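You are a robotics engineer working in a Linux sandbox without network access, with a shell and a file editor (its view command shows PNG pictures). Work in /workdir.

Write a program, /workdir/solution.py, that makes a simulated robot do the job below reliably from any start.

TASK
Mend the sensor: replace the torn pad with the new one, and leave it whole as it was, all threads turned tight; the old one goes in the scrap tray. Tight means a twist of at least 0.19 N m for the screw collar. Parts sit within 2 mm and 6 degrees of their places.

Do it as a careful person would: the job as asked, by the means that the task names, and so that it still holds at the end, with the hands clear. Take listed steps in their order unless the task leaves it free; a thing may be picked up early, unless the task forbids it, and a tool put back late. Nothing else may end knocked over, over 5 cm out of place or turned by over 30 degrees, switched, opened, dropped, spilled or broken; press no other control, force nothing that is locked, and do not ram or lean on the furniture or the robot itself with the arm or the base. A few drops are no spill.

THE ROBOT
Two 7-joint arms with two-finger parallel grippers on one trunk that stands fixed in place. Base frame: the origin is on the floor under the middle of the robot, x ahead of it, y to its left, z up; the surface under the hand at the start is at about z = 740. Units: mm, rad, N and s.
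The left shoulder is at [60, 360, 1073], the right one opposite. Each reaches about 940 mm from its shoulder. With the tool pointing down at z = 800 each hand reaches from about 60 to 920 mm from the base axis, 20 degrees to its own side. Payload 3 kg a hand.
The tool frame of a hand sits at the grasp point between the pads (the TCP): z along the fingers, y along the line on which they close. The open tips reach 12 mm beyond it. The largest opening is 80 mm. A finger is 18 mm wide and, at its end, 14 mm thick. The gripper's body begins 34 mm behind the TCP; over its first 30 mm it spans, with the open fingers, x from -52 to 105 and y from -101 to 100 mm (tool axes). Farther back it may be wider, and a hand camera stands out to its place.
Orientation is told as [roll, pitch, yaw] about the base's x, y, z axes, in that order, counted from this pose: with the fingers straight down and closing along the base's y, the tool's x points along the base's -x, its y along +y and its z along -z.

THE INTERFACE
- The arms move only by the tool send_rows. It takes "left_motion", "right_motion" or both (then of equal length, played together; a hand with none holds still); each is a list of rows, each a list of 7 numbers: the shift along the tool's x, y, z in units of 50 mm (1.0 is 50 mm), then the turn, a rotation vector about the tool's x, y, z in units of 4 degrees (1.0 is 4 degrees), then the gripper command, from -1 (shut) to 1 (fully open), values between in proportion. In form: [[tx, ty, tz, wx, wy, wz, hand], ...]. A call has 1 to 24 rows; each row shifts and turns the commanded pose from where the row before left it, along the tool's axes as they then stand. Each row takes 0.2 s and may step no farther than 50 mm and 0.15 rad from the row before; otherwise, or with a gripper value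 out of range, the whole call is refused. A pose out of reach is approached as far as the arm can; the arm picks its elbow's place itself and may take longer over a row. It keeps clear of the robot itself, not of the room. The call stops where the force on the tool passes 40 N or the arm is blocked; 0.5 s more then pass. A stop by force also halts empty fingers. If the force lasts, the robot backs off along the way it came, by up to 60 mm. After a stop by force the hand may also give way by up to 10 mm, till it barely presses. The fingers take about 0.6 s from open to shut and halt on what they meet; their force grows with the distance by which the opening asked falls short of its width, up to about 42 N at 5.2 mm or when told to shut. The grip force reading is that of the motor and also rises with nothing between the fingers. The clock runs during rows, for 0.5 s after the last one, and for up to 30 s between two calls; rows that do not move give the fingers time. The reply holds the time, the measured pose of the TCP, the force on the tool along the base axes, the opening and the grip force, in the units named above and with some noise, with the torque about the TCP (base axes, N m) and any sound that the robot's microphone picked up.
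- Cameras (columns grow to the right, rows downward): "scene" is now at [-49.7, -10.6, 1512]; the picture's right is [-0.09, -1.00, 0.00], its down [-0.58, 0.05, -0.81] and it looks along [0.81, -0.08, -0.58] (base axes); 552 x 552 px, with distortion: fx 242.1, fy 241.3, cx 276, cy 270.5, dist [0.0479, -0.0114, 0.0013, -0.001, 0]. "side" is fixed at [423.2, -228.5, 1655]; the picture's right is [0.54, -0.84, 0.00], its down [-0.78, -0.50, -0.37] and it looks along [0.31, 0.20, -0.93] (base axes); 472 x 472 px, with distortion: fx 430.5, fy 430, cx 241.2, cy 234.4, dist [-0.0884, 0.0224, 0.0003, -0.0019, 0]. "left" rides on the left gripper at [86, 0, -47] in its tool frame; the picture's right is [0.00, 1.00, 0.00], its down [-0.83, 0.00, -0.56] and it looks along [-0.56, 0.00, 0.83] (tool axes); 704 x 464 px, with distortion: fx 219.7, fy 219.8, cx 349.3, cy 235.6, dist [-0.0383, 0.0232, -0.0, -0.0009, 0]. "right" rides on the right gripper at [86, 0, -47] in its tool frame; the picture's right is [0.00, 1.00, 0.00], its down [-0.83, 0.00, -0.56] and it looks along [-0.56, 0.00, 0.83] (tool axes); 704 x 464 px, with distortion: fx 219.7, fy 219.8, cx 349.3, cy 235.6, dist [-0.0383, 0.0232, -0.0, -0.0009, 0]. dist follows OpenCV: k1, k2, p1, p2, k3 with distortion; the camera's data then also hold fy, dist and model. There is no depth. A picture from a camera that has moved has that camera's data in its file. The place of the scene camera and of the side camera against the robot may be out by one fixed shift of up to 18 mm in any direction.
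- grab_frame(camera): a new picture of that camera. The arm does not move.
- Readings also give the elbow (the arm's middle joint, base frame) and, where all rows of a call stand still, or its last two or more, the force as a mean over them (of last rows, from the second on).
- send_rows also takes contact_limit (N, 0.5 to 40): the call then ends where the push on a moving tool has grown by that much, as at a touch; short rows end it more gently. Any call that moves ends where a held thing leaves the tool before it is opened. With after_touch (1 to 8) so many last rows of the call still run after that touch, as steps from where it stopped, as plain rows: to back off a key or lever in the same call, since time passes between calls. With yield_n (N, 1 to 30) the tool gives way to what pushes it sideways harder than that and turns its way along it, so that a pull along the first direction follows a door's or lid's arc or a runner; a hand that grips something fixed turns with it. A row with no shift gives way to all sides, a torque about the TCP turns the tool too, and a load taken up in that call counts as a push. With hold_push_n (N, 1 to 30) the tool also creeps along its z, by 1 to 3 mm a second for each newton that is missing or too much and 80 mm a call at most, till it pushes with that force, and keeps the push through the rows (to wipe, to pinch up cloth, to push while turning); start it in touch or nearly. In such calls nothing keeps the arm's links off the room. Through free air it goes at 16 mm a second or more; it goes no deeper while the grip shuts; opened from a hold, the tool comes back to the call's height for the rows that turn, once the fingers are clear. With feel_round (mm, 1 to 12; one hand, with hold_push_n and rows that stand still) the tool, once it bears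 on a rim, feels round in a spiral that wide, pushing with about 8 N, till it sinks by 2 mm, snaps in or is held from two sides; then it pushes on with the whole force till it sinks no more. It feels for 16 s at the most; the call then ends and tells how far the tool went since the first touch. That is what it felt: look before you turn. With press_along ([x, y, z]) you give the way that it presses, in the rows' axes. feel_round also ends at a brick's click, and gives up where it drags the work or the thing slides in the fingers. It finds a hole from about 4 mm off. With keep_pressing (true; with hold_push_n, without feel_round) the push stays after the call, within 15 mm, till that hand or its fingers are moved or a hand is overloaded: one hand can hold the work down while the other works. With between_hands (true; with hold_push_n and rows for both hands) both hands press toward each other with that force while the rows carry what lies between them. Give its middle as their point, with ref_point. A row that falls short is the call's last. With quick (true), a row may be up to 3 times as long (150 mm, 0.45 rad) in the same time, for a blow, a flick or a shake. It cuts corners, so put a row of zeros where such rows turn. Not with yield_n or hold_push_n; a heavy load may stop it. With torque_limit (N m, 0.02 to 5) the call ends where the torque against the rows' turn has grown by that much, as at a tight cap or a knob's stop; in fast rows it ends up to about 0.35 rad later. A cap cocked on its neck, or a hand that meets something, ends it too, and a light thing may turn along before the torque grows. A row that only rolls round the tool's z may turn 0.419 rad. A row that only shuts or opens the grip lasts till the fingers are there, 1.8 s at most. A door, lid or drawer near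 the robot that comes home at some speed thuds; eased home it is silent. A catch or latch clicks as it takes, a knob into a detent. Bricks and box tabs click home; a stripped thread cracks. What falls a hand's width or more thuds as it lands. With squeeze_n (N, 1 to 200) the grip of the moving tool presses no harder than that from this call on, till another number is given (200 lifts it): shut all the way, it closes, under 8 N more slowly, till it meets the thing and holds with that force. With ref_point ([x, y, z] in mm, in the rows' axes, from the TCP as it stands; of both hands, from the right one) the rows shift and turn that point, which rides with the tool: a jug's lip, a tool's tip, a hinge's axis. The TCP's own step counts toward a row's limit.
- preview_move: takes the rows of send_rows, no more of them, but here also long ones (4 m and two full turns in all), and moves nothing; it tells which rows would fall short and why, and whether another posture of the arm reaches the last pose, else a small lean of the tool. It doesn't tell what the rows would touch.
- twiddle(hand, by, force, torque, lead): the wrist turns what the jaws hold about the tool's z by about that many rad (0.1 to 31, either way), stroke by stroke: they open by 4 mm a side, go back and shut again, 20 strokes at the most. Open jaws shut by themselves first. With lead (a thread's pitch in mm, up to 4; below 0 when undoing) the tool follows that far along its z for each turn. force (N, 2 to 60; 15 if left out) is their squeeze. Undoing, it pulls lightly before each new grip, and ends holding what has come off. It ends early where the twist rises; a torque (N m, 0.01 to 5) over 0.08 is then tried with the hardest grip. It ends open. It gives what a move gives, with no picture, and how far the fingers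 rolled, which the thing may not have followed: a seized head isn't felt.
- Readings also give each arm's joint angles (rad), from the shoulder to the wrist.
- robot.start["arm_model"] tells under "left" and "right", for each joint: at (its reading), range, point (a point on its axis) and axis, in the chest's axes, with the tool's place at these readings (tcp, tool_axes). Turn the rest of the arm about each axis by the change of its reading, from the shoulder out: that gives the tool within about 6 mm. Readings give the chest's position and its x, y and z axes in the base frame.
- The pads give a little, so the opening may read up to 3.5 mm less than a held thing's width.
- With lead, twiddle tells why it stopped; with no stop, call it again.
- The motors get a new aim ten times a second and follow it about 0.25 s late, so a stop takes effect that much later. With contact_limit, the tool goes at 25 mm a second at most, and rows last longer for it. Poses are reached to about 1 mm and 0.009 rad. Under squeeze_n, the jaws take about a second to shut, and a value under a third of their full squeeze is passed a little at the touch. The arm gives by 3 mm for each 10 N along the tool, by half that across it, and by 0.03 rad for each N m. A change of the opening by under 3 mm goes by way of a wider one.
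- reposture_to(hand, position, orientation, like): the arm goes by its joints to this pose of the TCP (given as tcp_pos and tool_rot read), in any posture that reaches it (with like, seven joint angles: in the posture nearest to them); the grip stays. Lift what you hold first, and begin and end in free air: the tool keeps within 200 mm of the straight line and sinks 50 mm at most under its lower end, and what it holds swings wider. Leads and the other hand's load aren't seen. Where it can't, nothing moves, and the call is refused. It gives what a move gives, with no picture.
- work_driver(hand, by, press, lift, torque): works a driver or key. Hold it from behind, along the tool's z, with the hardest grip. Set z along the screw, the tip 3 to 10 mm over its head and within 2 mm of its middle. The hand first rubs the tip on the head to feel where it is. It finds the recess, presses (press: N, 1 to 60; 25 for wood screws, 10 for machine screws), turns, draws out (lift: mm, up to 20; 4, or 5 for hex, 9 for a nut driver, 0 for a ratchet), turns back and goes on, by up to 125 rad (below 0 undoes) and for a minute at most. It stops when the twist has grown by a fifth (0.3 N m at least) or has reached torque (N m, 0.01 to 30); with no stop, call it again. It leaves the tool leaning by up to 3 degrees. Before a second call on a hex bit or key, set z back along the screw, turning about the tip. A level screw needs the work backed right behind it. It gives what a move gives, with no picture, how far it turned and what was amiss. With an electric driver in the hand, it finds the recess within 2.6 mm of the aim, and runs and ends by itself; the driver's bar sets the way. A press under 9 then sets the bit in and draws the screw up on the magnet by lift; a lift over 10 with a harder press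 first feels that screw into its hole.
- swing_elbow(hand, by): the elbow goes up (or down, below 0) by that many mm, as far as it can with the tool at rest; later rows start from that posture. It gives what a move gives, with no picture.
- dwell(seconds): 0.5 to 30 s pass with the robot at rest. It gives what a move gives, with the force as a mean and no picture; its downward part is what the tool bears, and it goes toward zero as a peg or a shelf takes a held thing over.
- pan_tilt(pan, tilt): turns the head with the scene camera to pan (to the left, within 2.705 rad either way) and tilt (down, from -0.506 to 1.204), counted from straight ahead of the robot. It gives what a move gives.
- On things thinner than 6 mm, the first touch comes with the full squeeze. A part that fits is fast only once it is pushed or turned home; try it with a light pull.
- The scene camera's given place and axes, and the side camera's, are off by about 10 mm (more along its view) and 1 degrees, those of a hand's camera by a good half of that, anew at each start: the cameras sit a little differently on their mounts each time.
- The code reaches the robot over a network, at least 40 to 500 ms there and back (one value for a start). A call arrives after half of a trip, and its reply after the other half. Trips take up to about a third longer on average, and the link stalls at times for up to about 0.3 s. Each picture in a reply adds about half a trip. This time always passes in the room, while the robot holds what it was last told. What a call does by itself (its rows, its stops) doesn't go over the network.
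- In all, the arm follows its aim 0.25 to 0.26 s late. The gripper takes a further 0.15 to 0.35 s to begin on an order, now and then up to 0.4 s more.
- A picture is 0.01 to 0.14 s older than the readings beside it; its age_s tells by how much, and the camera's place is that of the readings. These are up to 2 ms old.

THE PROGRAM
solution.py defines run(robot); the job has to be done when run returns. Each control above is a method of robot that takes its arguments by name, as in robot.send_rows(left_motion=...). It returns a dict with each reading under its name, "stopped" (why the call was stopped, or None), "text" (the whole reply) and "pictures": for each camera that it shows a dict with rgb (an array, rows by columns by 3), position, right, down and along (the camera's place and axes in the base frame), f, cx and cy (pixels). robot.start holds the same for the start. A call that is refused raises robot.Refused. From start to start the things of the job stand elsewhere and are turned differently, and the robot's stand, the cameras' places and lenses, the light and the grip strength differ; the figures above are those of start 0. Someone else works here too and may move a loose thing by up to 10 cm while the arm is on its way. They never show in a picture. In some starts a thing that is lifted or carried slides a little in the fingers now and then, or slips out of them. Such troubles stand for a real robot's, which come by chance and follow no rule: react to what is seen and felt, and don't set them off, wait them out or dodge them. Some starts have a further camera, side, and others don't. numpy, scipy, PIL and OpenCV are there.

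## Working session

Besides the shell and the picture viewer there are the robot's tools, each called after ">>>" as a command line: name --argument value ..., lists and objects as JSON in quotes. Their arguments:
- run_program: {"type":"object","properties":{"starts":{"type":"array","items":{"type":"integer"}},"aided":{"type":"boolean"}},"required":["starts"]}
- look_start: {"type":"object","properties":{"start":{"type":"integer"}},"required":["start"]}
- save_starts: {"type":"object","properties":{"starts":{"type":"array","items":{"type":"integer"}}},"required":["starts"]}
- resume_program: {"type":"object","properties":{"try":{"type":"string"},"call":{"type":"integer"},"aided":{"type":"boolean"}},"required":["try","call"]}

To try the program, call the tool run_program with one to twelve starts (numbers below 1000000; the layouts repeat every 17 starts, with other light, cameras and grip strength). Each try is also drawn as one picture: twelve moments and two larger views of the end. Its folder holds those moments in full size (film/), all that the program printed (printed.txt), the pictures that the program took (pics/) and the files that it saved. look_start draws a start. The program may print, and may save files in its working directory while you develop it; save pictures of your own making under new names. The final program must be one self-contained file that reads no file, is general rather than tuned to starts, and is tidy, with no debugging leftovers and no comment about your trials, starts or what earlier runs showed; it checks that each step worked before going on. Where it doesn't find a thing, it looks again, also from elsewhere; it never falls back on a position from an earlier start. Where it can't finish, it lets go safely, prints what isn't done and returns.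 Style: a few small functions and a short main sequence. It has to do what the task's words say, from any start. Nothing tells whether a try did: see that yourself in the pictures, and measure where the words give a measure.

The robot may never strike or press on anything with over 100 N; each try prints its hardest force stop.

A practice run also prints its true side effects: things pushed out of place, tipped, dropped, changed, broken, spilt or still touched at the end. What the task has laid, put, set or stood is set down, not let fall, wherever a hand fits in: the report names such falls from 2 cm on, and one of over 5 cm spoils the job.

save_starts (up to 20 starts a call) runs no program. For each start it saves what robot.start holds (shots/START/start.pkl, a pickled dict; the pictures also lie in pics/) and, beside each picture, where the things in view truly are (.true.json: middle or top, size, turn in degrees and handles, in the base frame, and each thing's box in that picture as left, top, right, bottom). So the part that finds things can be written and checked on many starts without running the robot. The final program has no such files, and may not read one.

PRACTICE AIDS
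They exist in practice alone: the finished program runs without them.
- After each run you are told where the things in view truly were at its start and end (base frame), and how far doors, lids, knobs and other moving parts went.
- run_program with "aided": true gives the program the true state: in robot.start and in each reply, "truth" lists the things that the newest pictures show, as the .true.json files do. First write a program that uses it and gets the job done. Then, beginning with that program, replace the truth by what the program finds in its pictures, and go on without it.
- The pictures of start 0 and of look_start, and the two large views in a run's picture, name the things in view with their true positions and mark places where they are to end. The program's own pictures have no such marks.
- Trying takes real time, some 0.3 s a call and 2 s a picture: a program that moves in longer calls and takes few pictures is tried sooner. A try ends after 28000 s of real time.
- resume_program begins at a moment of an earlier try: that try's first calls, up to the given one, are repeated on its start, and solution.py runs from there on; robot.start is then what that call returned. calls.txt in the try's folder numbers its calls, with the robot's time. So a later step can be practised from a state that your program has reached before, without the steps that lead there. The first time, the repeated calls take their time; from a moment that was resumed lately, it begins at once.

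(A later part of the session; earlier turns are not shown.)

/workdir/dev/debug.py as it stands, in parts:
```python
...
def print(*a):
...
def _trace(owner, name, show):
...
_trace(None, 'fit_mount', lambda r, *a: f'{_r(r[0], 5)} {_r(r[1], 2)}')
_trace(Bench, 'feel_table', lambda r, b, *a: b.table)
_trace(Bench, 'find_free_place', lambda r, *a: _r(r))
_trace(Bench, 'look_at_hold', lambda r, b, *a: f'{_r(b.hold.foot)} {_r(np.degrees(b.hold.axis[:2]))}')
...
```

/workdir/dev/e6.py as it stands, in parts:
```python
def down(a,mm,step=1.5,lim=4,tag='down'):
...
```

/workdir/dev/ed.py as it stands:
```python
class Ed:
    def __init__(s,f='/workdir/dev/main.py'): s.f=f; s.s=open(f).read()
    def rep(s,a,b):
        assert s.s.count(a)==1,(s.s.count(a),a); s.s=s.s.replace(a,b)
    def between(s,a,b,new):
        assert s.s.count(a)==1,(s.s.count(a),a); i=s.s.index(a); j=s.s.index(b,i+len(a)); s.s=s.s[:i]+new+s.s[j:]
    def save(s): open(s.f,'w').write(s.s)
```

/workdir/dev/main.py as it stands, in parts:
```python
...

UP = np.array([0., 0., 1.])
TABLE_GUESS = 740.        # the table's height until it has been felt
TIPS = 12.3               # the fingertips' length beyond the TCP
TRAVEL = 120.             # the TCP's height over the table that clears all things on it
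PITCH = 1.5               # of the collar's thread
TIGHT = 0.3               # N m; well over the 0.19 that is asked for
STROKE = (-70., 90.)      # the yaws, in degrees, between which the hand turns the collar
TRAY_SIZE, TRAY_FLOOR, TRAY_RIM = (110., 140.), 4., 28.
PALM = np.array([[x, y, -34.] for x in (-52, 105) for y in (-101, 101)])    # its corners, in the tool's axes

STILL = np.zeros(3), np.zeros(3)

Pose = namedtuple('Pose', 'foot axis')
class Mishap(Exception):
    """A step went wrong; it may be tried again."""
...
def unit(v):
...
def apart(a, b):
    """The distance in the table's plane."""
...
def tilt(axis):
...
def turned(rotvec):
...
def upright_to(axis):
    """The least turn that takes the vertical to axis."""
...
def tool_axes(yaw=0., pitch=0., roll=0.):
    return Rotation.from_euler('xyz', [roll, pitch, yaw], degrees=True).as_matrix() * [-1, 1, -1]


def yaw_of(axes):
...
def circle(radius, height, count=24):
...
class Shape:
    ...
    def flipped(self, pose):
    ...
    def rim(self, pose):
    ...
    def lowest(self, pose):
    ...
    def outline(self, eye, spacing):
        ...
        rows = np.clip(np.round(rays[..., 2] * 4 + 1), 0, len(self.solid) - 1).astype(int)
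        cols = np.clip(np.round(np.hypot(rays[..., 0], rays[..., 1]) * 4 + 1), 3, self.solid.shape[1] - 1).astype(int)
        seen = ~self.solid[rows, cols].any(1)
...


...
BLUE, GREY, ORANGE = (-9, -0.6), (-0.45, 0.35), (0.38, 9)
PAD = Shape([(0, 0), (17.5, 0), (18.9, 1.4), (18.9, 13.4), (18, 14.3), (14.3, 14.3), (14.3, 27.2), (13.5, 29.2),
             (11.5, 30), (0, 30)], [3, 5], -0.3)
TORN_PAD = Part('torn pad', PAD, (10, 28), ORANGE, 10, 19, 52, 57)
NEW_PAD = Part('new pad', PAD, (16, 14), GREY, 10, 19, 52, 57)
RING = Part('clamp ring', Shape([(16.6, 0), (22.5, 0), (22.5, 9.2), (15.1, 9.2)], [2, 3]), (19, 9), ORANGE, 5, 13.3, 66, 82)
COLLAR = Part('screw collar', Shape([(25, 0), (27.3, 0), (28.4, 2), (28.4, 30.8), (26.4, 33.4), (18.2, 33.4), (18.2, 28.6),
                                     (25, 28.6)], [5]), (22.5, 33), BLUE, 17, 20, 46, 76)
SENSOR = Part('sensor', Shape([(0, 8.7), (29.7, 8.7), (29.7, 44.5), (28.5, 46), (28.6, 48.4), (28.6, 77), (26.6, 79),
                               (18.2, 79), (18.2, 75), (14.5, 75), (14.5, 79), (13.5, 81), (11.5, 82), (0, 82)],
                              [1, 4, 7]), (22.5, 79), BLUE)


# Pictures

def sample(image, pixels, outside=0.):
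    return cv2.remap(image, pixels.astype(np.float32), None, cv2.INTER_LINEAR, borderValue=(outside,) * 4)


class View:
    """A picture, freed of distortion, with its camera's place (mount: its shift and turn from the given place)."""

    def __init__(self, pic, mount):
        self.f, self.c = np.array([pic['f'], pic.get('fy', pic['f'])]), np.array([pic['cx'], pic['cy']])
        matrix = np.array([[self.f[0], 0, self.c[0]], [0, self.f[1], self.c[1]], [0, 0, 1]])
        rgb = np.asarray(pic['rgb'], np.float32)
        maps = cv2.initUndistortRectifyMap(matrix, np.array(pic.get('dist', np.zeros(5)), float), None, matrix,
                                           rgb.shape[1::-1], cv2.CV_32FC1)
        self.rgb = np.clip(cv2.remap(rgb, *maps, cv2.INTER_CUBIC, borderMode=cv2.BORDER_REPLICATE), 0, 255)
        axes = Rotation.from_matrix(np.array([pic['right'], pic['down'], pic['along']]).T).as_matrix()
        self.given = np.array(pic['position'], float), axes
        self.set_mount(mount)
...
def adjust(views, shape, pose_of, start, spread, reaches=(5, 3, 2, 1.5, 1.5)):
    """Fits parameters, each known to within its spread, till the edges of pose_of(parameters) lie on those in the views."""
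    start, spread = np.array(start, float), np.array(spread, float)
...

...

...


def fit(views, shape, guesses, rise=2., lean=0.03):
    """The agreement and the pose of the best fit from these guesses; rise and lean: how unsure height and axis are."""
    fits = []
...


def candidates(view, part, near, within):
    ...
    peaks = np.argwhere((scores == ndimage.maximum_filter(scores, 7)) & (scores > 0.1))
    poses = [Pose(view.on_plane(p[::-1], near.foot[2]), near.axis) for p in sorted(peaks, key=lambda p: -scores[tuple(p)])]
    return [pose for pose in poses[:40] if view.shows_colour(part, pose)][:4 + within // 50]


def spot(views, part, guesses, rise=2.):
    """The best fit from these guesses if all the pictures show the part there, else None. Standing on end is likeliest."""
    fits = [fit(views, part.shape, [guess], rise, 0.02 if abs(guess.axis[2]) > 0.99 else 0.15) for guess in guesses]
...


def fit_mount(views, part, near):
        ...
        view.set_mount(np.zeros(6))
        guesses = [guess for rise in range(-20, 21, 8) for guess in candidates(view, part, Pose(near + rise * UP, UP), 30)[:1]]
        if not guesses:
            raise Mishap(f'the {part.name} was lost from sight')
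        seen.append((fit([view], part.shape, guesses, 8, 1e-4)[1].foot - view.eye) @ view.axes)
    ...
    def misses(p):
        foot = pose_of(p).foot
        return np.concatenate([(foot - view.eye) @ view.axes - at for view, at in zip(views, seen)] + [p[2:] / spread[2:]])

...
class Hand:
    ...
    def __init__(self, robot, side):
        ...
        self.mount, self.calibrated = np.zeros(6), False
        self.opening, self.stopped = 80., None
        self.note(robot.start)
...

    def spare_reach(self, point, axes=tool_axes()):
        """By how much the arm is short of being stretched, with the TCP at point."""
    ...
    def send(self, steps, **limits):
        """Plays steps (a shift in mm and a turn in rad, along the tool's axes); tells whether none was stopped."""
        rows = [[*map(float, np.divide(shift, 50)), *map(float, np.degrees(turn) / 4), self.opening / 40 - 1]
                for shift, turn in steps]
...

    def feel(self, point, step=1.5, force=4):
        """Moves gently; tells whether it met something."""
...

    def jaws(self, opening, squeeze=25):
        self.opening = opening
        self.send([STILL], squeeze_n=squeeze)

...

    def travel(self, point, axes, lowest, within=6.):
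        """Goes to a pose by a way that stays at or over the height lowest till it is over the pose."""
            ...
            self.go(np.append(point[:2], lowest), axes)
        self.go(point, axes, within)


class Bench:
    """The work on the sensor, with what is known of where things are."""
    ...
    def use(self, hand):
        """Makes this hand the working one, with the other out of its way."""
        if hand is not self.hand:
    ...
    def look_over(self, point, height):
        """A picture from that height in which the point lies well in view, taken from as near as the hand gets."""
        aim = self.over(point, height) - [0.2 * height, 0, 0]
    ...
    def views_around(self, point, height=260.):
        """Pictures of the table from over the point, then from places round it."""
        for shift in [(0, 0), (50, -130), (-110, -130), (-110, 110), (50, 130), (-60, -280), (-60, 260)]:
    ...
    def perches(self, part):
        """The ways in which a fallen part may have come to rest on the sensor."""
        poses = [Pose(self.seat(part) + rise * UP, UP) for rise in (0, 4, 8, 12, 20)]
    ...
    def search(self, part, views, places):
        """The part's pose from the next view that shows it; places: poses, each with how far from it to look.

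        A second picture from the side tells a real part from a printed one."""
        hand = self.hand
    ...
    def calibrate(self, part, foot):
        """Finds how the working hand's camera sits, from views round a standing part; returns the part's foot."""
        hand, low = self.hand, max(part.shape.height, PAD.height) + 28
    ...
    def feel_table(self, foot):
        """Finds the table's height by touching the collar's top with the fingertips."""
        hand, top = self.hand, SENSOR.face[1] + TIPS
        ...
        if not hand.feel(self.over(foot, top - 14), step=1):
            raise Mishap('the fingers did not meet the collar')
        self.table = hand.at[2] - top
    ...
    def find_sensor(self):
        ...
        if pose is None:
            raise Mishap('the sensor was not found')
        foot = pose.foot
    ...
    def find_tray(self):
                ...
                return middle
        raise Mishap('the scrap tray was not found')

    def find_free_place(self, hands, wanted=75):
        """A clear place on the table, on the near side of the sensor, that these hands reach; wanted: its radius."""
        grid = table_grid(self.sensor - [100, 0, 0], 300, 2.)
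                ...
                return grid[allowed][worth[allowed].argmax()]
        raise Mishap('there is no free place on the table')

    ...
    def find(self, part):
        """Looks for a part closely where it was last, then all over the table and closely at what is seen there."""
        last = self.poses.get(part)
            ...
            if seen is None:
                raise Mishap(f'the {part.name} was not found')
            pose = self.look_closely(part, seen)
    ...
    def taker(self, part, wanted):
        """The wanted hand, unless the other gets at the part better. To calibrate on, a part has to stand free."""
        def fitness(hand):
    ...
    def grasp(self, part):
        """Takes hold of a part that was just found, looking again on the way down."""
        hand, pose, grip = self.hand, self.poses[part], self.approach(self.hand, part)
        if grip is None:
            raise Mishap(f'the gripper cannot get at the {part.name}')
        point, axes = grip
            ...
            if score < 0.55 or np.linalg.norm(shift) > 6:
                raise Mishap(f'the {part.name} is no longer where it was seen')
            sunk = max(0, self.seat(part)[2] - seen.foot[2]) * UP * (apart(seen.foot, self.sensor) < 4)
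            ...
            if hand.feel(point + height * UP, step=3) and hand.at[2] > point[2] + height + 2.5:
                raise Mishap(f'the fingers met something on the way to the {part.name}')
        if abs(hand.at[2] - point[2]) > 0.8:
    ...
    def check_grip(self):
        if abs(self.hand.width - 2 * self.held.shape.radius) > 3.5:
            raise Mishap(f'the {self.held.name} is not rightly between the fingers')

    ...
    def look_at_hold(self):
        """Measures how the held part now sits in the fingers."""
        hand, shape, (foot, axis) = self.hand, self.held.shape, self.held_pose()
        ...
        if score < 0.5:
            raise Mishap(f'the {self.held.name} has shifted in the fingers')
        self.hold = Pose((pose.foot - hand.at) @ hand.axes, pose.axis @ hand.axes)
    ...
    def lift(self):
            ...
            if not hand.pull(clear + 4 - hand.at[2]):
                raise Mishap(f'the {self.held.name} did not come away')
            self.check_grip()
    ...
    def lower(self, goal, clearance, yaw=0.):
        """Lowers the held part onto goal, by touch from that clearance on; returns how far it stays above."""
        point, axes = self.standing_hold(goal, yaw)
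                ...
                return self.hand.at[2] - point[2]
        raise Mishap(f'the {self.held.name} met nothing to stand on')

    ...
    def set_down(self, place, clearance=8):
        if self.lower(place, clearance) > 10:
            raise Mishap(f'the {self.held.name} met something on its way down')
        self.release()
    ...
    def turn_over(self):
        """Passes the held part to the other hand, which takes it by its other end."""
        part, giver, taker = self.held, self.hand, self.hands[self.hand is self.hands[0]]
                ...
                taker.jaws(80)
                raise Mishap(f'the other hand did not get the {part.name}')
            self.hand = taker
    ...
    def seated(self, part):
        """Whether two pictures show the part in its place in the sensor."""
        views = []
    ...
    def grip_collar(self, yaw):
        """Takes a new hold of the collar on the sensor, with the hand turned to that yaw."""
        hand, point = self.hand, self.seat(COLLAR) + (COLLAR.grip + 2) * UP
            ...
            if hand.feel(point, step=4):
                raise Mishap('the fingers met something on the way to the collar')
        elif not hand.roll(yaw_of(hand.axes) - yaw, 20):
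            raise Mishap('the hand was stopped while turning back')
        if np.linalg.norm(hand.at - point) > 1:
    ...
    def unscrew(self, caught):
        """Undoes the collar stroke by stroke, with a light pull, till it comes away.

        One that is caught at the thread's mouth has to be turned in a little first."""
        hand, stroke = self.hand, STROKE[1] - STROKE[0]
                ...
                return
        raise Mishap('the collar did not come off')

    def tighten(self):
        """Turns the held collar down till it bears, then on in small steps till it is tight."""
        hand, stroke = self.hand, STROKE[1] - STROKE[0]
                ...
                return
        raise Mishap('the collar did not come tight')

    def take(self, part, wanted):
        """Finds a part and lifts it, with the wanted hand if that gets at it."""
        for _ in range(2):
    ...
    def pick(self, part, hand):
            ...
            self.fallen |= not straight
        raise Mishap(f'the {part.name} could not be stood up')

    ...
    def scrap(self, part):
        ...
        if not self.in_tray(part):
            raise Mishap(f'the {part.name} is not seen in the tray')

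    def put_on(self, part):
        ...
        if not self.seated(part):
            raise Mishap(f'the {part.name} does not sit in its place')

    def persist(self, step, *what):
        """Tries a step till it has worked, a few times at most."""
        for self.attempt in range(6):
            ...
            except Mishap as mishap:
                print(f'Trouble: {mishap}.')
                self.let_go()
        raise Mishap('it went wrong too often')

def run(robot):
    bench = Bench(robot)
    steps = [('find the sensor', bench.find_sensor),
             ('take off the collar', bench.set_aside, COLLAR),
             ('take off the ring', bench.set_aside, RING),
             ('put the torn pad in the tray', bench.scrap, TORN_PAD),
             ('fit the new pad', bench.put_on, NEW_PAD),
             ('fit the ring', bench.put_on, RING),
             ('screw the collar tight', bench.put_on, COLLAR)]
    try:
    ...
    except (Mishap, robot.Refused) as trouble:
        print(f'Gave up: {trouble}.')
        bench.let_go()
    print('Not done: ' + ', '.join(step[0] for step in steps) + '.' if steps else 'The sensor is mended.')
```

```bash
cd /workdir && cp dev/main.py dev/main_025.py && cat > dev/tail.py <<'E'
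class Survey:
    """Finds the things on the table with the hand cameras, and keeps what is known of them."""

    def __init__(self, robot):
        self.hands = [Hand(robot, 'right'), Hand(robot, 'left')]    # the first one works on the sensor
        self.hand = self.hands[0]
        self.table, self.sensor = TABLE_GUESS, None
        self.poses = {}
        self.fallen = False    # whether the part that is sought may have fallen

    def over(self, point, height):
        return np.append(point[:2], self.table + height)

    def seat(self, part):
        return self.over(self.sensor, part.seat)

    def on_sensor(self, pose):
        return apart(pose.foot, self.sensor) < 15

    def travel(self, point, axes=DOWN):
        self.hand.travel(point, axes, self.table + TRAVEL)

    def park(self, hand):
        hand.travel(self.over(hand.shoulder * 1.5 + [330, 0, 0], 320), DOWN, self.table + TRAVEL)

    def use(self, hand):
        """Makes this hand the working one, with the other out of its way."""
        if hand is not self.hand:
            self.park(self.hand)
            self.hand = hand

    def look_over(self, point, height):
        """A picture from that height in which the point lies well in view, taken from as near as the hand gets."""
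        aim = self.over(point, height) - [0.2 * height, 0, 0]
        aim[:2] += unit(aim[:2] - self.hand.shoulder[:2]) * min(self.hand.spare_reach(aim) - 5, 0)
        self.travel(aim)
        return self.hand.look()

    def views_around(self, point, height=260.):
        """Pictures of the table from over the point, then from places round it."""
        for shift in [(0, 0), (50, -130), (-110, -130), (-110, 110), (50, 130), (-60, -280), (-60, 260)]:
            yield self.look_over(point[:2] + shift, height)

    def stances(self, part, point):
        """The ways in which a part may rest on the table: standing, or after a fall upside down, lying or leaning."""
        fallen = [-UP, *unit(circle(1, part.shape.lying, 16)), *unit(circle(1, 3, 4))] if self.fallen else []
        return [part.shape.resting(self.over(point, 0), axis) for axis in [UP] + fallen]

    def perches(self, part):
        """The ways in which a fallen part may have come to rest on the sensor."""
        level = [(rise, UP) for rise in (0, 4, 8, 12, 20)]
        askew = [(rise, axis) for rise in (6, 14, 26) for axis in unit(circle(1, 2.5, 6))]
        return [Pose(self.seat(part) + rise * UP, axis) for rise, axis in level + askew if self.fallen]

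    def search(self, part, views, places):
        """The part's pose from the next view that shows it; places: poses, each with how far from it to look.

        A second picture from the side tells a real part from a printed one."""
        hand = self.hand
        others = [pose.foot for other, pose in self.poses.items() if other is not part and not self.on_sensor(pose)]
        for view in views:
            aside = np.copysign(0.3 * (hand.at[2] - self.table) + 15, hand.shoulder[1] - hand.at[1])
            hand.go(hand.at + [0, aside, 0])
            guesses = [guess for near, within in places for guess in candidates(view, part, near, within)
                       if all(apart(guess.foot, other) > 25 for other in others)]
            pose = spot([view, hand.look()], part, guesses, 2 + 2 * self.fallen if hand.calibrated else 8)
            if pose is not None:
                return pose
        return None

    def look_closely(self, part, near):
        places = [(near, 30)] + [(pose, 110 if self.fallen else 30) for pose in self.stances(part, near.foot)]
        places += [(pose, 15) for pose in self.perches(part)]
        return self.search(part, [self.look_over(near.foot + [40, 0, 0], TRAVEL)], places)

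    def find(self, part):
        """Looks for a part closely where it was last, then all over the table and closely at what is seen there."""
        last = self.poses.get(part)
        pose = last and self.look_closely(part, last)
        middle = last.foot if last else self.sensor - [0, 60, 0]
        views = self.views_around(middle, 220)
        while pose is None:
            seen = self.search(part, views, [(stance, 500) for stance in self.stances(part, middle)])
            if seen is None:
                raise Mishap(f'the {part.name} was not found')
            pose = self.look_closely(part, seen)
        self.poses[part] = pose
        return pose

    def calibrate(self, part, foot):
        """Finds how the working hand's camera sits, from views round a standing part; returns the part's foot."""
        hand, low = self.hand, max(part.shape.height, PAD.height) + 28
        views = [self.look_over(foot + [50, 0, 0], low + 70)]
        near = spot(views, part, candidates(views[0], part, Pose(foot, UP), 30), rise=8)
        if near is None:
            raise Mishap(f'the {part.name} was lost from sight')
        for yaw in (75, 0, -70):
            self.travel(self.over(near.foot, low), tool_axes(yaw))
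            views.append(hand.look())
        hand.mount, foot = fit_mount(views, part, self.over(near.foot, 0))
        if part is SENSOR:
            self.feel_table(foot)
            hand.mount, foot = fit_mount(views, part, self.over(foot, 0))
        hand.calibrated = True
        return foot

    def feel_table(self, foot):
        """Finds the table's height by touching the collar's top with the fingertips."""
        hand, top = self.hand, SENSOR.face[1] + TIPS
        hand.jaws(42)
        hand.go(self.over(foot, top + 12), DOWN)
        if not hand.feel(self.over(foot, top - 14), step=1):
            raise Mishap('the fingers did not meet the collar')
        self.table = hand.at[2] - top
        hand.go(self.over(foot, top + 12))

    def find_sensor(self):
        self.park(self.hands[1])
        middle = self.over([650., 0.], 0)
        pose = self.search(SENSOR, self.views_around(middle, 300), [(Pose(middle, UP), 500)])
        if pose is None:
            raise Mishap('the sensor was not found')
        if self.hand.spare_reach(self.over(pose.foot, TRAVEL)) < 10:
            self.hands.reverse()
            self.use(self.hands[0])
        self.sensor = self.calibrate(SENSOR, self.over(pose.foot, 0))
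        self.poses = {part: Pose(self.seat(part), UP) for part in (COLLAR, RING, TORN_PAD)}

    def find_tray(self):
        for view in self.views_around(self.sensor + [-30, 100, 0]):
            middle = spot_tray(view, self.sensor)
            if middle is not None:
                return middle
        raise Mishap('the scrap tray was not found')

    def tray_near(self, point):
        """The middle of the tray's floor as seen from over this point, or None."""
        return spot_tray(self.look_over(point + [32, 0, 0], 160), self.sensor)

    def find_free_place(self, hands, wanted=75):
        """A clear place on the table, on the near side of the sensor, that these hands reach; wanted: its radius."""
        grid = table_grid(self.sensor - [100, 0, 0], 300, 2.)
        ahead, aside = np.moveaxis(grid - self.sensor, 2, 0)[:2]
        suitable = (ahead < -100) | ((ahead < 0) & (np.abs(aside) > 150))
        suitable &= np.all([hand.spare_reach(grid) > 40 for hand in hands], 0)
        for view in self.views_around(self.sensor - [110, 0, 0]):
            room = np.min([free_room(view, grid)] + [apart(grid, pose.foot) - 30 for pose in self.poses.values()], 0)
            free = suitable & (room > 55)
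            if free.any():
                worth = np.minimum(room, wanted) - 0.15 * apart(grid, self.sensor)
                return grid[free][worth[free].argmax()]
        raise Mishap('there is no free place on the table')

    def in_tray(self, part):
        foot = self.find(part).foot
        tray = self.tray_near(foot)
        return tray is not None and apart(foot, tray) < 50

    def seated(self, part):
        """Whether two pictures show the part in its place in the sensor."""
        seat, views = self.seat(part), []
        for yaw in (70, -20):
            self.travel(self.over(seat, TRAVEL), tool_axes(yaw))
            views.append(self.hand.look())
        score, pose = fit(views, part.shape, [Pose(seat + rise * UP, UP) for rise in (0, 4)])
        if score < 0.6 or not views[0].shows_colour(part, pose):
            return False
        self.poses[part] = pose
        return apart(pose.foot, seat) < 1.8 and abs(pose.foot[2] - seat[2]) < 2.2 and tilt(pose.axis) < 4


class Handling(Survey):
    """Takes parts, carries them and sets them down."""

    def __init__(self, robot):
        super().__init__(robot)
        self.held, self.hold = None, None    # the part in the working hand, and its pose in the tool's axes
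        self.attempt = 0                     # at the present step; each favours another way to grip

    def approach(self, hand, part):
        """The first grip that the arm reaches with the gripper clear of the table, the sensor and the other parts."""
        pose = self.poses[part]
        rims = [self.sensor + circle(radius, height) for radius, height in SENSOR_BODY]
        rims += [other.shape.rim(place) for other, place in self.poses.items() if other is not part]
        for point, axes in grips(part, pose, (0, 45, -45, 90)[self.attempt % 4]):
            x, y, z = ((np.vstack(rims) - point) @ axes).T
            in_way = (x > -56) & (x < 109) & (np.abs(y) < 105) & (z < -32)
            if not self.on_sensor(pose):
                in_way |= (np.abs(x) < 12) & (np.abs(y) < part.shape.radius + 28) & (z < TIPS)
            over_table = (point + PALM @ axes.T)[:, 2].min() > self.table + 4 + 10 * max(self.attempt - 2, 0)
            if over_table and hand.spare_reach(point, axes) > 0 and not in_way.any():
                return point, axes
        return None

    def taker(self, part, wanted):
        """The wanted hand, unless the other gets at the part better. To calibrate on, a part has to stand free."""
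        def fitness(hand):
            usable = hand.calibrated or (apart(pose.foot, self.sensor) > 95 and tilt(pose.axis) < 8)
            return usable and self.approach(hand, part) is not None, hand.spare_reach(pose.foot) > -10, hand is wanted

        pose = self.poses.get(part)
        return wanted if pose is None else max(self.hands, key=fitness)

    def grasp(self, part):
        """Takes hold of a part that was just found, looking again on the way down."""
        hand, pose, grip = self.hand, self.poses[part], self.approach(self.hand, part)
        if grip is None:
            raise Mishap(f'the gripper cannot get at the {part.name}')
        (point, axes), views = grip, []
        hand.jaws(2 * part.shape.radius + 22)
        self.travel(point + (34 if tilt(-axes[:, 2]) < 15 else 60) * UP, axes)
        for height in (5, 0):
            views.append(hand.look())
            guesses = [pose, part.shape.flipped(pose)] if self.fallen else [pose]
            score, seen = fit(views, part.shape, guesses, rise=0.5 + self.fallen)
            shift = seen.foot - pose.foot + part.shape.height / 2 * (seen.axis - pose.axis)
            if score < 0.55 or np.linalg.norm(shift) > 6:
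                raise Mishap(f'the {part.name} is no longer where it was seen')
            too_deep = max(0, self.seat(part)[2] - seen.foot[2]) * UP * (apart(seen.foot, self.sensor) < 4)
            point, pose = point + shift + too_deep, Pose(seen.foot + too_deep, seen.axis)
            if hand.feel(point + height * UP, step=3) and hand.at[2] > point[2] + height + 2.5:
                raise Mishap(f'the fingers met something on the way to the {part.name}')
        if abs(hand.at[2] - point[2]) > 0.8:
            hand.feel(np.append(hand.at[:2], point[2]))
        self.close_on(part, pose)

    def close_on(self, part, pose):
        """Shuts the fingers, which centre the part between them."""
        hand = self.hand
        hand.jaws(0)
        self.held, self.hold = part, Pose((pose.foot - hand.at) @ hand.axes * [1, 0, 1], pose.axis @ hand.axes)
        self.check_grip()

    def check_grip(self):
        if abs(self.hand.width - 2 * self.held.shape.radius) > 3.5:
            raise Mishap(f'the {self.held.name} is not rightly between the fingers')

    def held_pose(self):
        return Pose(self.hand.at + self.hand.axes @ self.hold.foot, self.hand.axes @ self.hold.axis)

    def look_at_hold(self):
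        """Measures how the held part now sits in the fingers."""
        hand, shape, (foot, axis) = self.hand, self.held.shape, self.held_pose()
        self.check_grip()
        slid = [Pose(foot + hand.axes @ [x, 0, z], axis) for x in (0, -4, 4) for z in (0, 4, 8)]
        swung = [Pose(hand.at + swing @ (pose.foot - hand.at), swing @ axis)
                 for pose in slid for swing in (turned(hand.axes[:, 1] * angle) for angle in (-0.2, 0.2))]
        views = [hand.look()]
        straight, askew = fit(views, shape, slid, lean=0.015), fit(views, shape, swung, lean=0.05)
        score, pose = askew if askew[0] > straight[0] + 0.1 else straight
        if score < 0.5:
            raise Mishap(f'the {self.held.name} has shifted in the fingers')
        self.hold = Pose((pose.foot - hand.at) @ hand.axes, pose.axis @ hand.axes)

    def standing_hold(self, point, yaw):
        """The TCP and tool axes with which the held part rests on that point, as nearly on end as the palm allows."""
        end = self.hold.axis if self.hold.axis[2] < 0.7 else -self.hold.axis
        turn = -Rotation.from_matrix(upright_to(tool_axes(yaw) @ end)).as_rotvec()
        most = np.radians(45 if end[0] > 0 else 22)
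        axes = turned(turn * most / max(np.linalg.norm(turn), most)) @ tool_axes(yaw)
        return self.held.shape.resting(point, axes @ self.hold.axis).foot - axes @ self.hold.foot, axes

    def lift(self):
        """Pulls the held part up lightly till it would be clear of the sensor, then on to the travelling height."""
        hand, clear = self.hand, self.hand.at[2] + self.held.entry - self.held.seat
        while hand.at[2] < clear:
            if not hand.pull(clear + 4 - hand.at[2]):
                raise Mishap(f'the {self.held.name} did not come away')
            self.check_grip()
        hand.go(self.over(hand.at, TRAVEL), step=20)
        self.check_grip()

    def lower(self, goal, clearance, yaw=0.):
        """Lowers the held part onto goal, by touch from that clearance on; returns how far it stays above."""
        point, axes = self.standing_hold(goal, yaw)
        self.travel(point + (clearance + 9) * UP, axes)
        for height in np.arange(clearance + 3, -16, -7):
            if self.hand.feel(point + height * UP):
                self.check_grip()
                return self.hand.at[2] - point[2]
        raise Mishap(f'the {self.held.name} met nothing to stand on')

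    def release(self):
        hand, part = self.hand, self.held
        self.poses[part], self.held = self.held_pose(), None
        hand.jaws(hand.width + 16)
        hand.go(self.over(hand.at, TRAVEL), step=20)

    def set_down(self, place, clearance=8):
        if self.lower(place, clearance) > 10:
            raise Mishap(f'the {self.held.name} met something on its way down')
        self.release()

    def let_go(self):
        """After a mishap: sets down what is still held, on a free place if it hangs in the air, opens and rises."""
        hand, part = self.hand, self.held
        hand.send([STILL] * 2)
        if part is not None:
            pose = self.held_pose()
            if hand.width > 5 and part.shape.lowest(pose) > self.table + (part.entry if self.on_sensor(pose) else 8):
                with suppress(Mishap):
                    self.travel(self.find_free_place([hand]) + TRAVEL * UP)
            if hand.width > 5:
                hand.feel(self.over(hand.at, TIPS - 3), step=3)
            pose, self.held = self.held_pose(), None
            self.poses[part] = Pose(self.seat(part) if self.on_sensor(pose) else self.over(pose.foot, 0), UP)
        hand.jaws(max(hand.width + 16, 60))
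        hand.glide(np.append(hand.at[:2], max(hand.at[2], self.table + TRAVEL)), step=20)

    def turn_over(self):
        """Passes the held part to the other hand, which takes it by its other end."""
        part, giver, taker = self.held, self.hand, self.hands[self.hand is self.hands[0]]
        try:
            for hand in (giver, taker):
                side = np.sign(hand.shoulder[1])
                hand.travel(self.over([480, 72 * side], 240), tool_axes(0, 45 * side, -90 * side), self.table + 240)
            pose = self.held_pose()
            taker.jaws(2 * part.shape.radius + 22)
            taker.go(pose.foot + (part.grip + 40) * pose.axis, within=1.5)
            if not taker.feel(pose.foot + part.grip * pose.axis, step=3):
                taker.jaws(0)
            if abs(taker.width - giver.width) > 3:
                taker.jaws(WIDEST)
                raise Mishap(f'the other hand did not get the {part.name}')
            self.hand = taker
            self.close_on(part, pose)
            giver.jaws(WIDEST)
        finally:
            for hand in (taker, giver):
                hand.glide(hand.at - 110 * hand.axes[:, 2], step=20)
            self.park(giver if self.hand is taker else taker)
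            self.travel(self.hand.at)
        self.check_grip()


class Repair(Handling):
    """The steps of the job."""

    def grip_collar(self, yaw):
        """Takes a new hold of the collar on the sensor, with the hand turned to that yaw."""
        hand, point = self.hand, self.seat(COLLAR) + (COLLAR.grip + 2) * UP
        self.held = None
        hand.jaws(74)
        if hand.at[2] > point[2] + 10:
            self.travel(point + 30 * UP, tool_axes(yaw))
            if hand.feel(point, step=4):
                raise Mishap('the fingers met something on the way to the collar')
        elif not hand.roll(yaw_of(hand.axes) - yaw, 20):
            raise Mishap('the hand was stopped while turning back')
        if np.linalg.norm(hand.at - point) > 1:
            hand.go(point, tool_axes(yaw), within=1.5)
        self.close_on(COLLAR, Pose(self.seat(COLLAR) + THREAD * UP, UP))

    def unscrew(self, caught):
        """Undoes the collar stroke by stroke, with a light pull, till it comes away.

        One that is caught at the thread's mouth has to be turned in a little first."""
        hand, stroke = self.hand, STROKE[1] - STROKE[0]
        for count in range(14):
            self.grip_collar(STROKE[0] + 50 * caught)
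            if caught:
                hand.roll(50, 10, torque_limit=0.2)
            caught = not hand.roll(-stroke, 20, -PITCH * stroke / 360 - 1.5, torque_limit=0.25 if count else 2)
            if hand.pull(6):
                return
        raise Mishap('the collar did not come off')

    def tighten(self):
        """Turns the held collar down till it bears, then on in small steps till it is tight."""
        hand, stroke = self.hand, STROKE[1] - STROKE[0]
        for _ in range(14):
            if not hand.roll(stroke, 10, PITCH * stroke / 360, torque_limit=0.15):
                break
            self.grip_collar(STROKE[1])
        self.grip_collar(30)
        twists = [0, 0]
        for _ in range(40):
            hand.roll(1.5, 1.5)
            twists.append(hand.twist)
            if np.mean(twists[-3:]) > TIGHT:
                return
        raise Mishap('the collar did not come tight')

    def take(self, part, wanted):
        """Finds a part and lifts it, with the wanted hand if that gets at it."""
        for _ in range(2):
            self.use(self.taker(part, wanted))
            pose = self.find(part)
            if self.taker(part, wanted) is self.hand:
                break
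        if not self.hand.calibrated:
            self.poses[part] = Pose(self.calibrate(part, self.over(pose.foot, 0)), UP)
        rise = pose.foot[2] - self.seat(part)[2]
        if part is COLLAR and apart(pose.foot, self.sensor) < 4 and rise < THREAD + 2.5 and tilt(pose.axis) < 8:
            self.unscrew(caught=rise > THREAD - 2)
        else:
            self.grasp(part)
        self.lift()

    def pick(self, part, hand):
        """Lifts a part by its top with this hand. If it has to be taken otherwise, it is first stood in the open."""
        for _ in range(5):
            self.take(part, hand)
            straight = tilt(-self.hold.axis) < 5
            if straight and self.hand is hand:
                return
            place = self.find_free_place(self.hands, 120)
            if tilt(self.hold.axis) < 5:
                self.turn_over()
            self.set_down(place, 30)
            self.fallen |= not straight
        raise Mishap(f'the {part.name} could not be stood up')

    def set_aside(self, part, for_both=False):
        """Stands a part on a free place; for_both: on one that both hands reach."""
        place = self.find_free_place(self.hands if for_both else self.hands[:1])
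        self.pick(part, self.hands[0])
        self.set_down(place)

    def scrap(self, part):
        """Stands a part in the tray, which is looked at again just before."""
        if self.fallen and self.in_tray(part):
            return
        tray = self.find_tray()
        hand = max(self.hands, key=lambda each: min(each.spare_reach(tray), 10))
        if self.taker(part, hand) is not hand:
            self.set_aside(part, for_both=True)
        self.pick(part, hand)
        for _ in range(3):
            seen = self.tray_near(tray)
            tray, before = self.find_tray() if seen is None else seen, tray
            if apart(tray, before) < 20:
                break
        self.set_down(tray, 20)
        if not self.in_tray(part):
            raise Mishap(f'the {part.name} is not seen in the tray')

    def put_on(self, part):
        """Sets a part into its seat, feeling round where it catches on a rim; the collar is then screwed tight."""
        self.pick(part, self.hands[0])
        seat, depth = self.seat(part), part.entry - part.seat
        yaw, play = (STROKE[1], THREAD + 2) if part is COLLAR else (0, 2)
        for _ in range(3):
            self.travel(*self.standing_hold(seat + (depth + 16) * UP, yaw))
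            self.look_at_hold()
            if self.lower(seat, depth, yaw) > play:
                self.hand.send([STILL] * 2, hold_push_n=5, feel_round=3)
            if self.held_pose().foot[2] < seat[2] + play:
                break
        if part is COLLAR:
            self.tighten()
        self.release()
        if not self.seated(part):
            raise Mishap(f'the {part.name} does not sit in its place')

    def persist(self, step, *what):
        """Tries a step till it has worked, a few times at most."""
        for attempt in range(6):
            self.attempt, self.fallen = attempt, attempt > 0
            try:
                return step(*what)
            except Mishap as mishap:
                print(f'Trouble: {mishap}.')
                self.let_go()
        raise Mishap('it went wrong too often')


def run(robot):
    repair = Repair(robot)
    steps = [('find the sensor', repair.find_sensor),
             ('take off the collar', repair.set_aside, COLLAR),
             ('take off the ring', repair.set_aside, RING),
             ('put the torn pad in the tray', repair.scrap, TORN_PAD),
             ('fit the new pad', repair.put_on, NEW_PAD),
             ('fit the ring', repair.put_on, RING),
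             ('screw the collar tight', repair.put_on, COLLAR)]
    try:
        while steps:
            repair.persist(*steps[0][1:])
            steps.pop(0)
        repair.park(repair.hand)
    except (Mishap, robot.Refused) as trouble:
        print(f'Gave up: {trouble}.')
        with suppress(robot.Refused):
            repair.let_go()
    print('Not done: ' + ', '.join(step[0] for step in steps) + '.' if steps else 'The sensor is mended.')
E
python3 - <<'E'
import sys; sys.path.insert(0,'dev')
s=open('dev/main.py').read()
open('dev/main.py','w').write(s[:s.index('class Bench:')]+open('dev/tail.py').read())
from ed import Ed
e=Ed()
e.rep("PITCH = 1.5               # of the collar's thread\n","WIDEST = 80.              # the fingers' largest opening\nPITCH, THREAD = 1.5, 4.5  # the pitch of the collar's thread, and its length\n")
e.rep("# its corners, in the tool's axes\n\nSTILL","# its corners, in the tool's axes\nSTILL")
e.rep("UP = np.array([0., 0., 1.])\n","UP = np.array([0., 0., 1.])\nDOWN = np.diag([-1., 1., -1.])    # the tool's axes with the fingers pointing down\n")
e.rep("degrees=True).as_matrix() * [-1, 1, -1]","degrees=True).as_matrix() @ DOWN")
e.rep("def spare_reach(self, point, axes=tool_axes()):","def spare_reach(self, point, axes=DOWN):")
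e.rep("self.opening, self.stopped = 80., None","self.opening, self.stopped = WIDEST, None")
e.rep("self.opening / 40 - 1]","2 * self.opening / WIDEST - 1]")
e.rep('''    def jaws(self, opening, squeeze=25):
        self.opening = opening
        self.send([STILL], squeeze_n=squeeze)''','''    def jaws(self, opening):
        self.opening = min(opening, WIDEST)
        self.send([STILL], squeeze_n=25)''')
e.rep('''    def feel(self, point, step=1.5, force=4):''','''    def feel(self, point, step=1.5, force=4):''')
e.rep("def travel(self, point, axes, lowest, within=6.):","def travel(self, point, axes, lowest):")
e.rep("        self.go(point, axes, within)\n\n\nclass Survey","        self.go(point, axes)\n\n\nclass Survey")
e.between("PAD = Shape(","\n\n# Pictures",'''PAD = Shape([(0, 0), (17.5, 0), (18.9, 1.4), (18.9, 13.4), (18, 14.3), (14.3, 14.3), (14.3, 27.2), (13.5, 29.2),
             (11.5, 30), (0, 30)], [3, 5], -0.3)
TORN_PAD = Part('torn pad', PAD, (10, 28), ORANGE, 10, 19, 52, 57)
NEW_PAD = Part('new pad', PAD, (16, 14), GREY, 10, 19, 52, 57)
RING = Part('clamp ring', Shape([(16.6, 0), (22.5, 0), (22.5, 9.2), (15.1, 9.2)], [2, 3]),
            (19, 9), ORANGE, 5, 13.3, 66, 82)
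COLLAR = Part('screw collar', Shape([(25, 0), (27.3, 0), (28.4, 2), (28.4, 30.8), (26.4, 33.4), (18.2, 33.4),
                                     (18.2, 28.6), (25, 28.6)], [5]), (22.5, 33), BLUE, 17, 20, 46, 76)
SENSOR = Part('sensor', Shape([(0, 8.7), (29.7, 8.7), (29.7, 44.5), (28.5, 46), (28.6, 48.4), (28.6, 77), (26.6, 79),
                               (18.2, 79), (18.2, 75), (14.5, 75), (14.5, 79), (13.5, 81), (11.5, 82), (0, 82)],
                              [1, 4, 7]), (22.5, 79), BLUE)
SENSOR_BODY = (30, 12), (30, 24), (30, 35), (30, 46), (23, 57)    # circles (radius, height) round the bare sensor


def grips(part, pose, yaw):
    """TCPs and tool axes that put the fingers round a part; first the straightest, and those nearest to that yaw."""
    end = pose.axis if pose.axis[2] > -0.7 else -pose.axis
    end = UP if tilt(end) < 8 else end
    options = []
    for side in circle(1, 0):
        across = unit(side - (side @ end) * end + 1e-6)
        for pitch in range(-126, 127, 7):
            axes = np.stack([np.cross(end, across), across, -end], 1) @ turned([0, np.radians(pitch), 0])
            point = pose.foot + part.waist * pose.axis - axes[:, 2] * (part.grip - part.waist if abs(pitch) < 15 else 3)
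            tips = point[2] + TIPS * axes[2, 2] - 9 * abs(axes[2, 0])
            point[2] += max(0, part.shape.lowest(pose) + part.grip - TIPS - tips)
            if -85 < yaw_of(axes) < 121 and axes[2, 2] < -0.6:
                options.append((abs(yaw_of(axes) - yaw) + 8 * abs(pitch) + 300 * abs(across[2]), point, axes))
    return [option[1:] for option in sorted(options, key=lambda option: option[0])]
''')
e.rep('''        cols = np.clip(np.round(np.hypot(rays[..., 0], rays[..., 1]) * 4 + 1), 3, self.solid.shape[1] - 1).astype(int)''','''        cols = np.clip(np.round(apart(rays, [0, 0]) * 4 + 1), 3, self.solid.shape[1] - 1).astype(int)''')
e.rep('''"""Fits parameters, each known to within its spread, till the edges of pose_of(parameters) lie on those in the views."""''','''"""Fits parameters, each known to within its spread, till the edges of pose_of(parameters) lie on those seen."""''')
e.rep('''"""The agreement and the pose of the best fit from these guesses; rise and lean: how unsure height and axis are."""''','''"""The agreement and pose of the best fit from these guesses; rise and lean: how unsure height and axis are."""''')
e.rep('''    poses = [Pose(view.on_plane(p[::-1], near.foot[2]), near.axis) for p in sorted(peaks, key=lambda p: -scores[tuple(p)])]
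    return [pose for pose in poses[:40] if view''','''    peaks = sorted(peaks, key=lambda peak: -scores[tuple(peak)])[:40]
    poses = [Pose(view.on_plane(peak[::-1], near.foot[2]), near.axis) for peak in peaks]
    return [pose for pose in poses if view''')
e.rep('''"""The best fit from these guesses if all the pictures show the part there, else None. Standing on end is likeliest."""''','''"""The best fit from these guesses if all pictures show the part there, else None. Standing is likeliest."""''')
e.rep('''        guesses = [guess for rise in range(-20, 21, 8) for guess in candidates(view, part, Pose(near + rise * UP, UP), 30)[:1]]''','''        guesses = [guess for rise in range(-20, 21, 8)
                   for guess in candidates(view, part, Pose(near + rise * UP, UP), 30)[:1]]''')
e.rep('''        return np.concatenate([(foot - view.eye) @ view.axes - at for view, at in zip(views, seen)] + [p[2:] / spread[2:]])''','''        offsets = [(foot - view.eye) @ view.axes - at for view, at in zip(views, seen)]
        return np.concatenate(offsets + [p[2:] / spread[2:]])''')
e.save()
for f in ('dev/debug.py','dev/test_drop.py'):
    t=open(f).read().replace("_trace(Bench, 'feel_table'","_trace(Survey, 'feel_table'").replace("_trace(Bench, 'find_free_place'","_trace(Survey, 'find_free_place'").replace("_trace(Bench,","_trace(Handling,").replace("Bench(robot)","Repair(robot)")
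    open(f,'w').write(t)
E
awk 'length>120{print FILENAME": "NR": "length}' dev/main.py; wc -l dev/main.py; cp dev/main.py solution.py; python3 -c "import solution"; grep -n 'tool_axes()' solution.py
```

```text
928 dev/main.py
```

>>> run_program --starts '[101]'

```text
start 101: the program ran to its end; ended at 499 s after 293 calls; force stops 0; side effects: none; picture: runs/026_start101/film.png
truly, at the start (base frame, mm): new pad middle [777.0, -176.0, 755.0], turned -37.0 degrees; clamp ring middle [670.0, -50.0, 810.0], turned -90.0 degrees; screw collar middle [670.0, -50.0, 802.0], turned -90.0 degrees; torn pad middle [670.0, -50.0, 807.0], turned -90.0 degrees; scrap top [721.0, 221.0, 744.0], turned -65.0 degrees; spares dish middle [561.0, -169.0, 747.0], turned -79.0 degrees; cradle bracket middle [430.0, -110.0, 760.0], turned 91.0 degrees; scrap tray middle [721.0, 221.0, 754.0], turned -65.0 degrees; touch sensor leaflet middle [958.0, -97.0, 873.0], turned -100.0 degrees
truly, at the end (base frame, mm): new pad middle [670.0, -50.0, 807.0], turned -52.0 degrees; clamp ring middle [669.0, -50.0, 810.0], turned -90.0 degrees; screw collar middle [670.0, -50.0, 802.0], turned -43.0 degrees; torn pad middle [723.0, 220.0, 759.0], turned -90.0 degrees; scrap top [721.0, 221.0, 744.0], turned -65.0 degrees
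The sensor is mended.
```

```bash
cd /workdir && cmp dev/main.py solution.py && wc -l solution.py && ls runs | tail -5
```

```text
928 solution.py
024_start42
024_start43
025_start41
025_start42
026_start101
```

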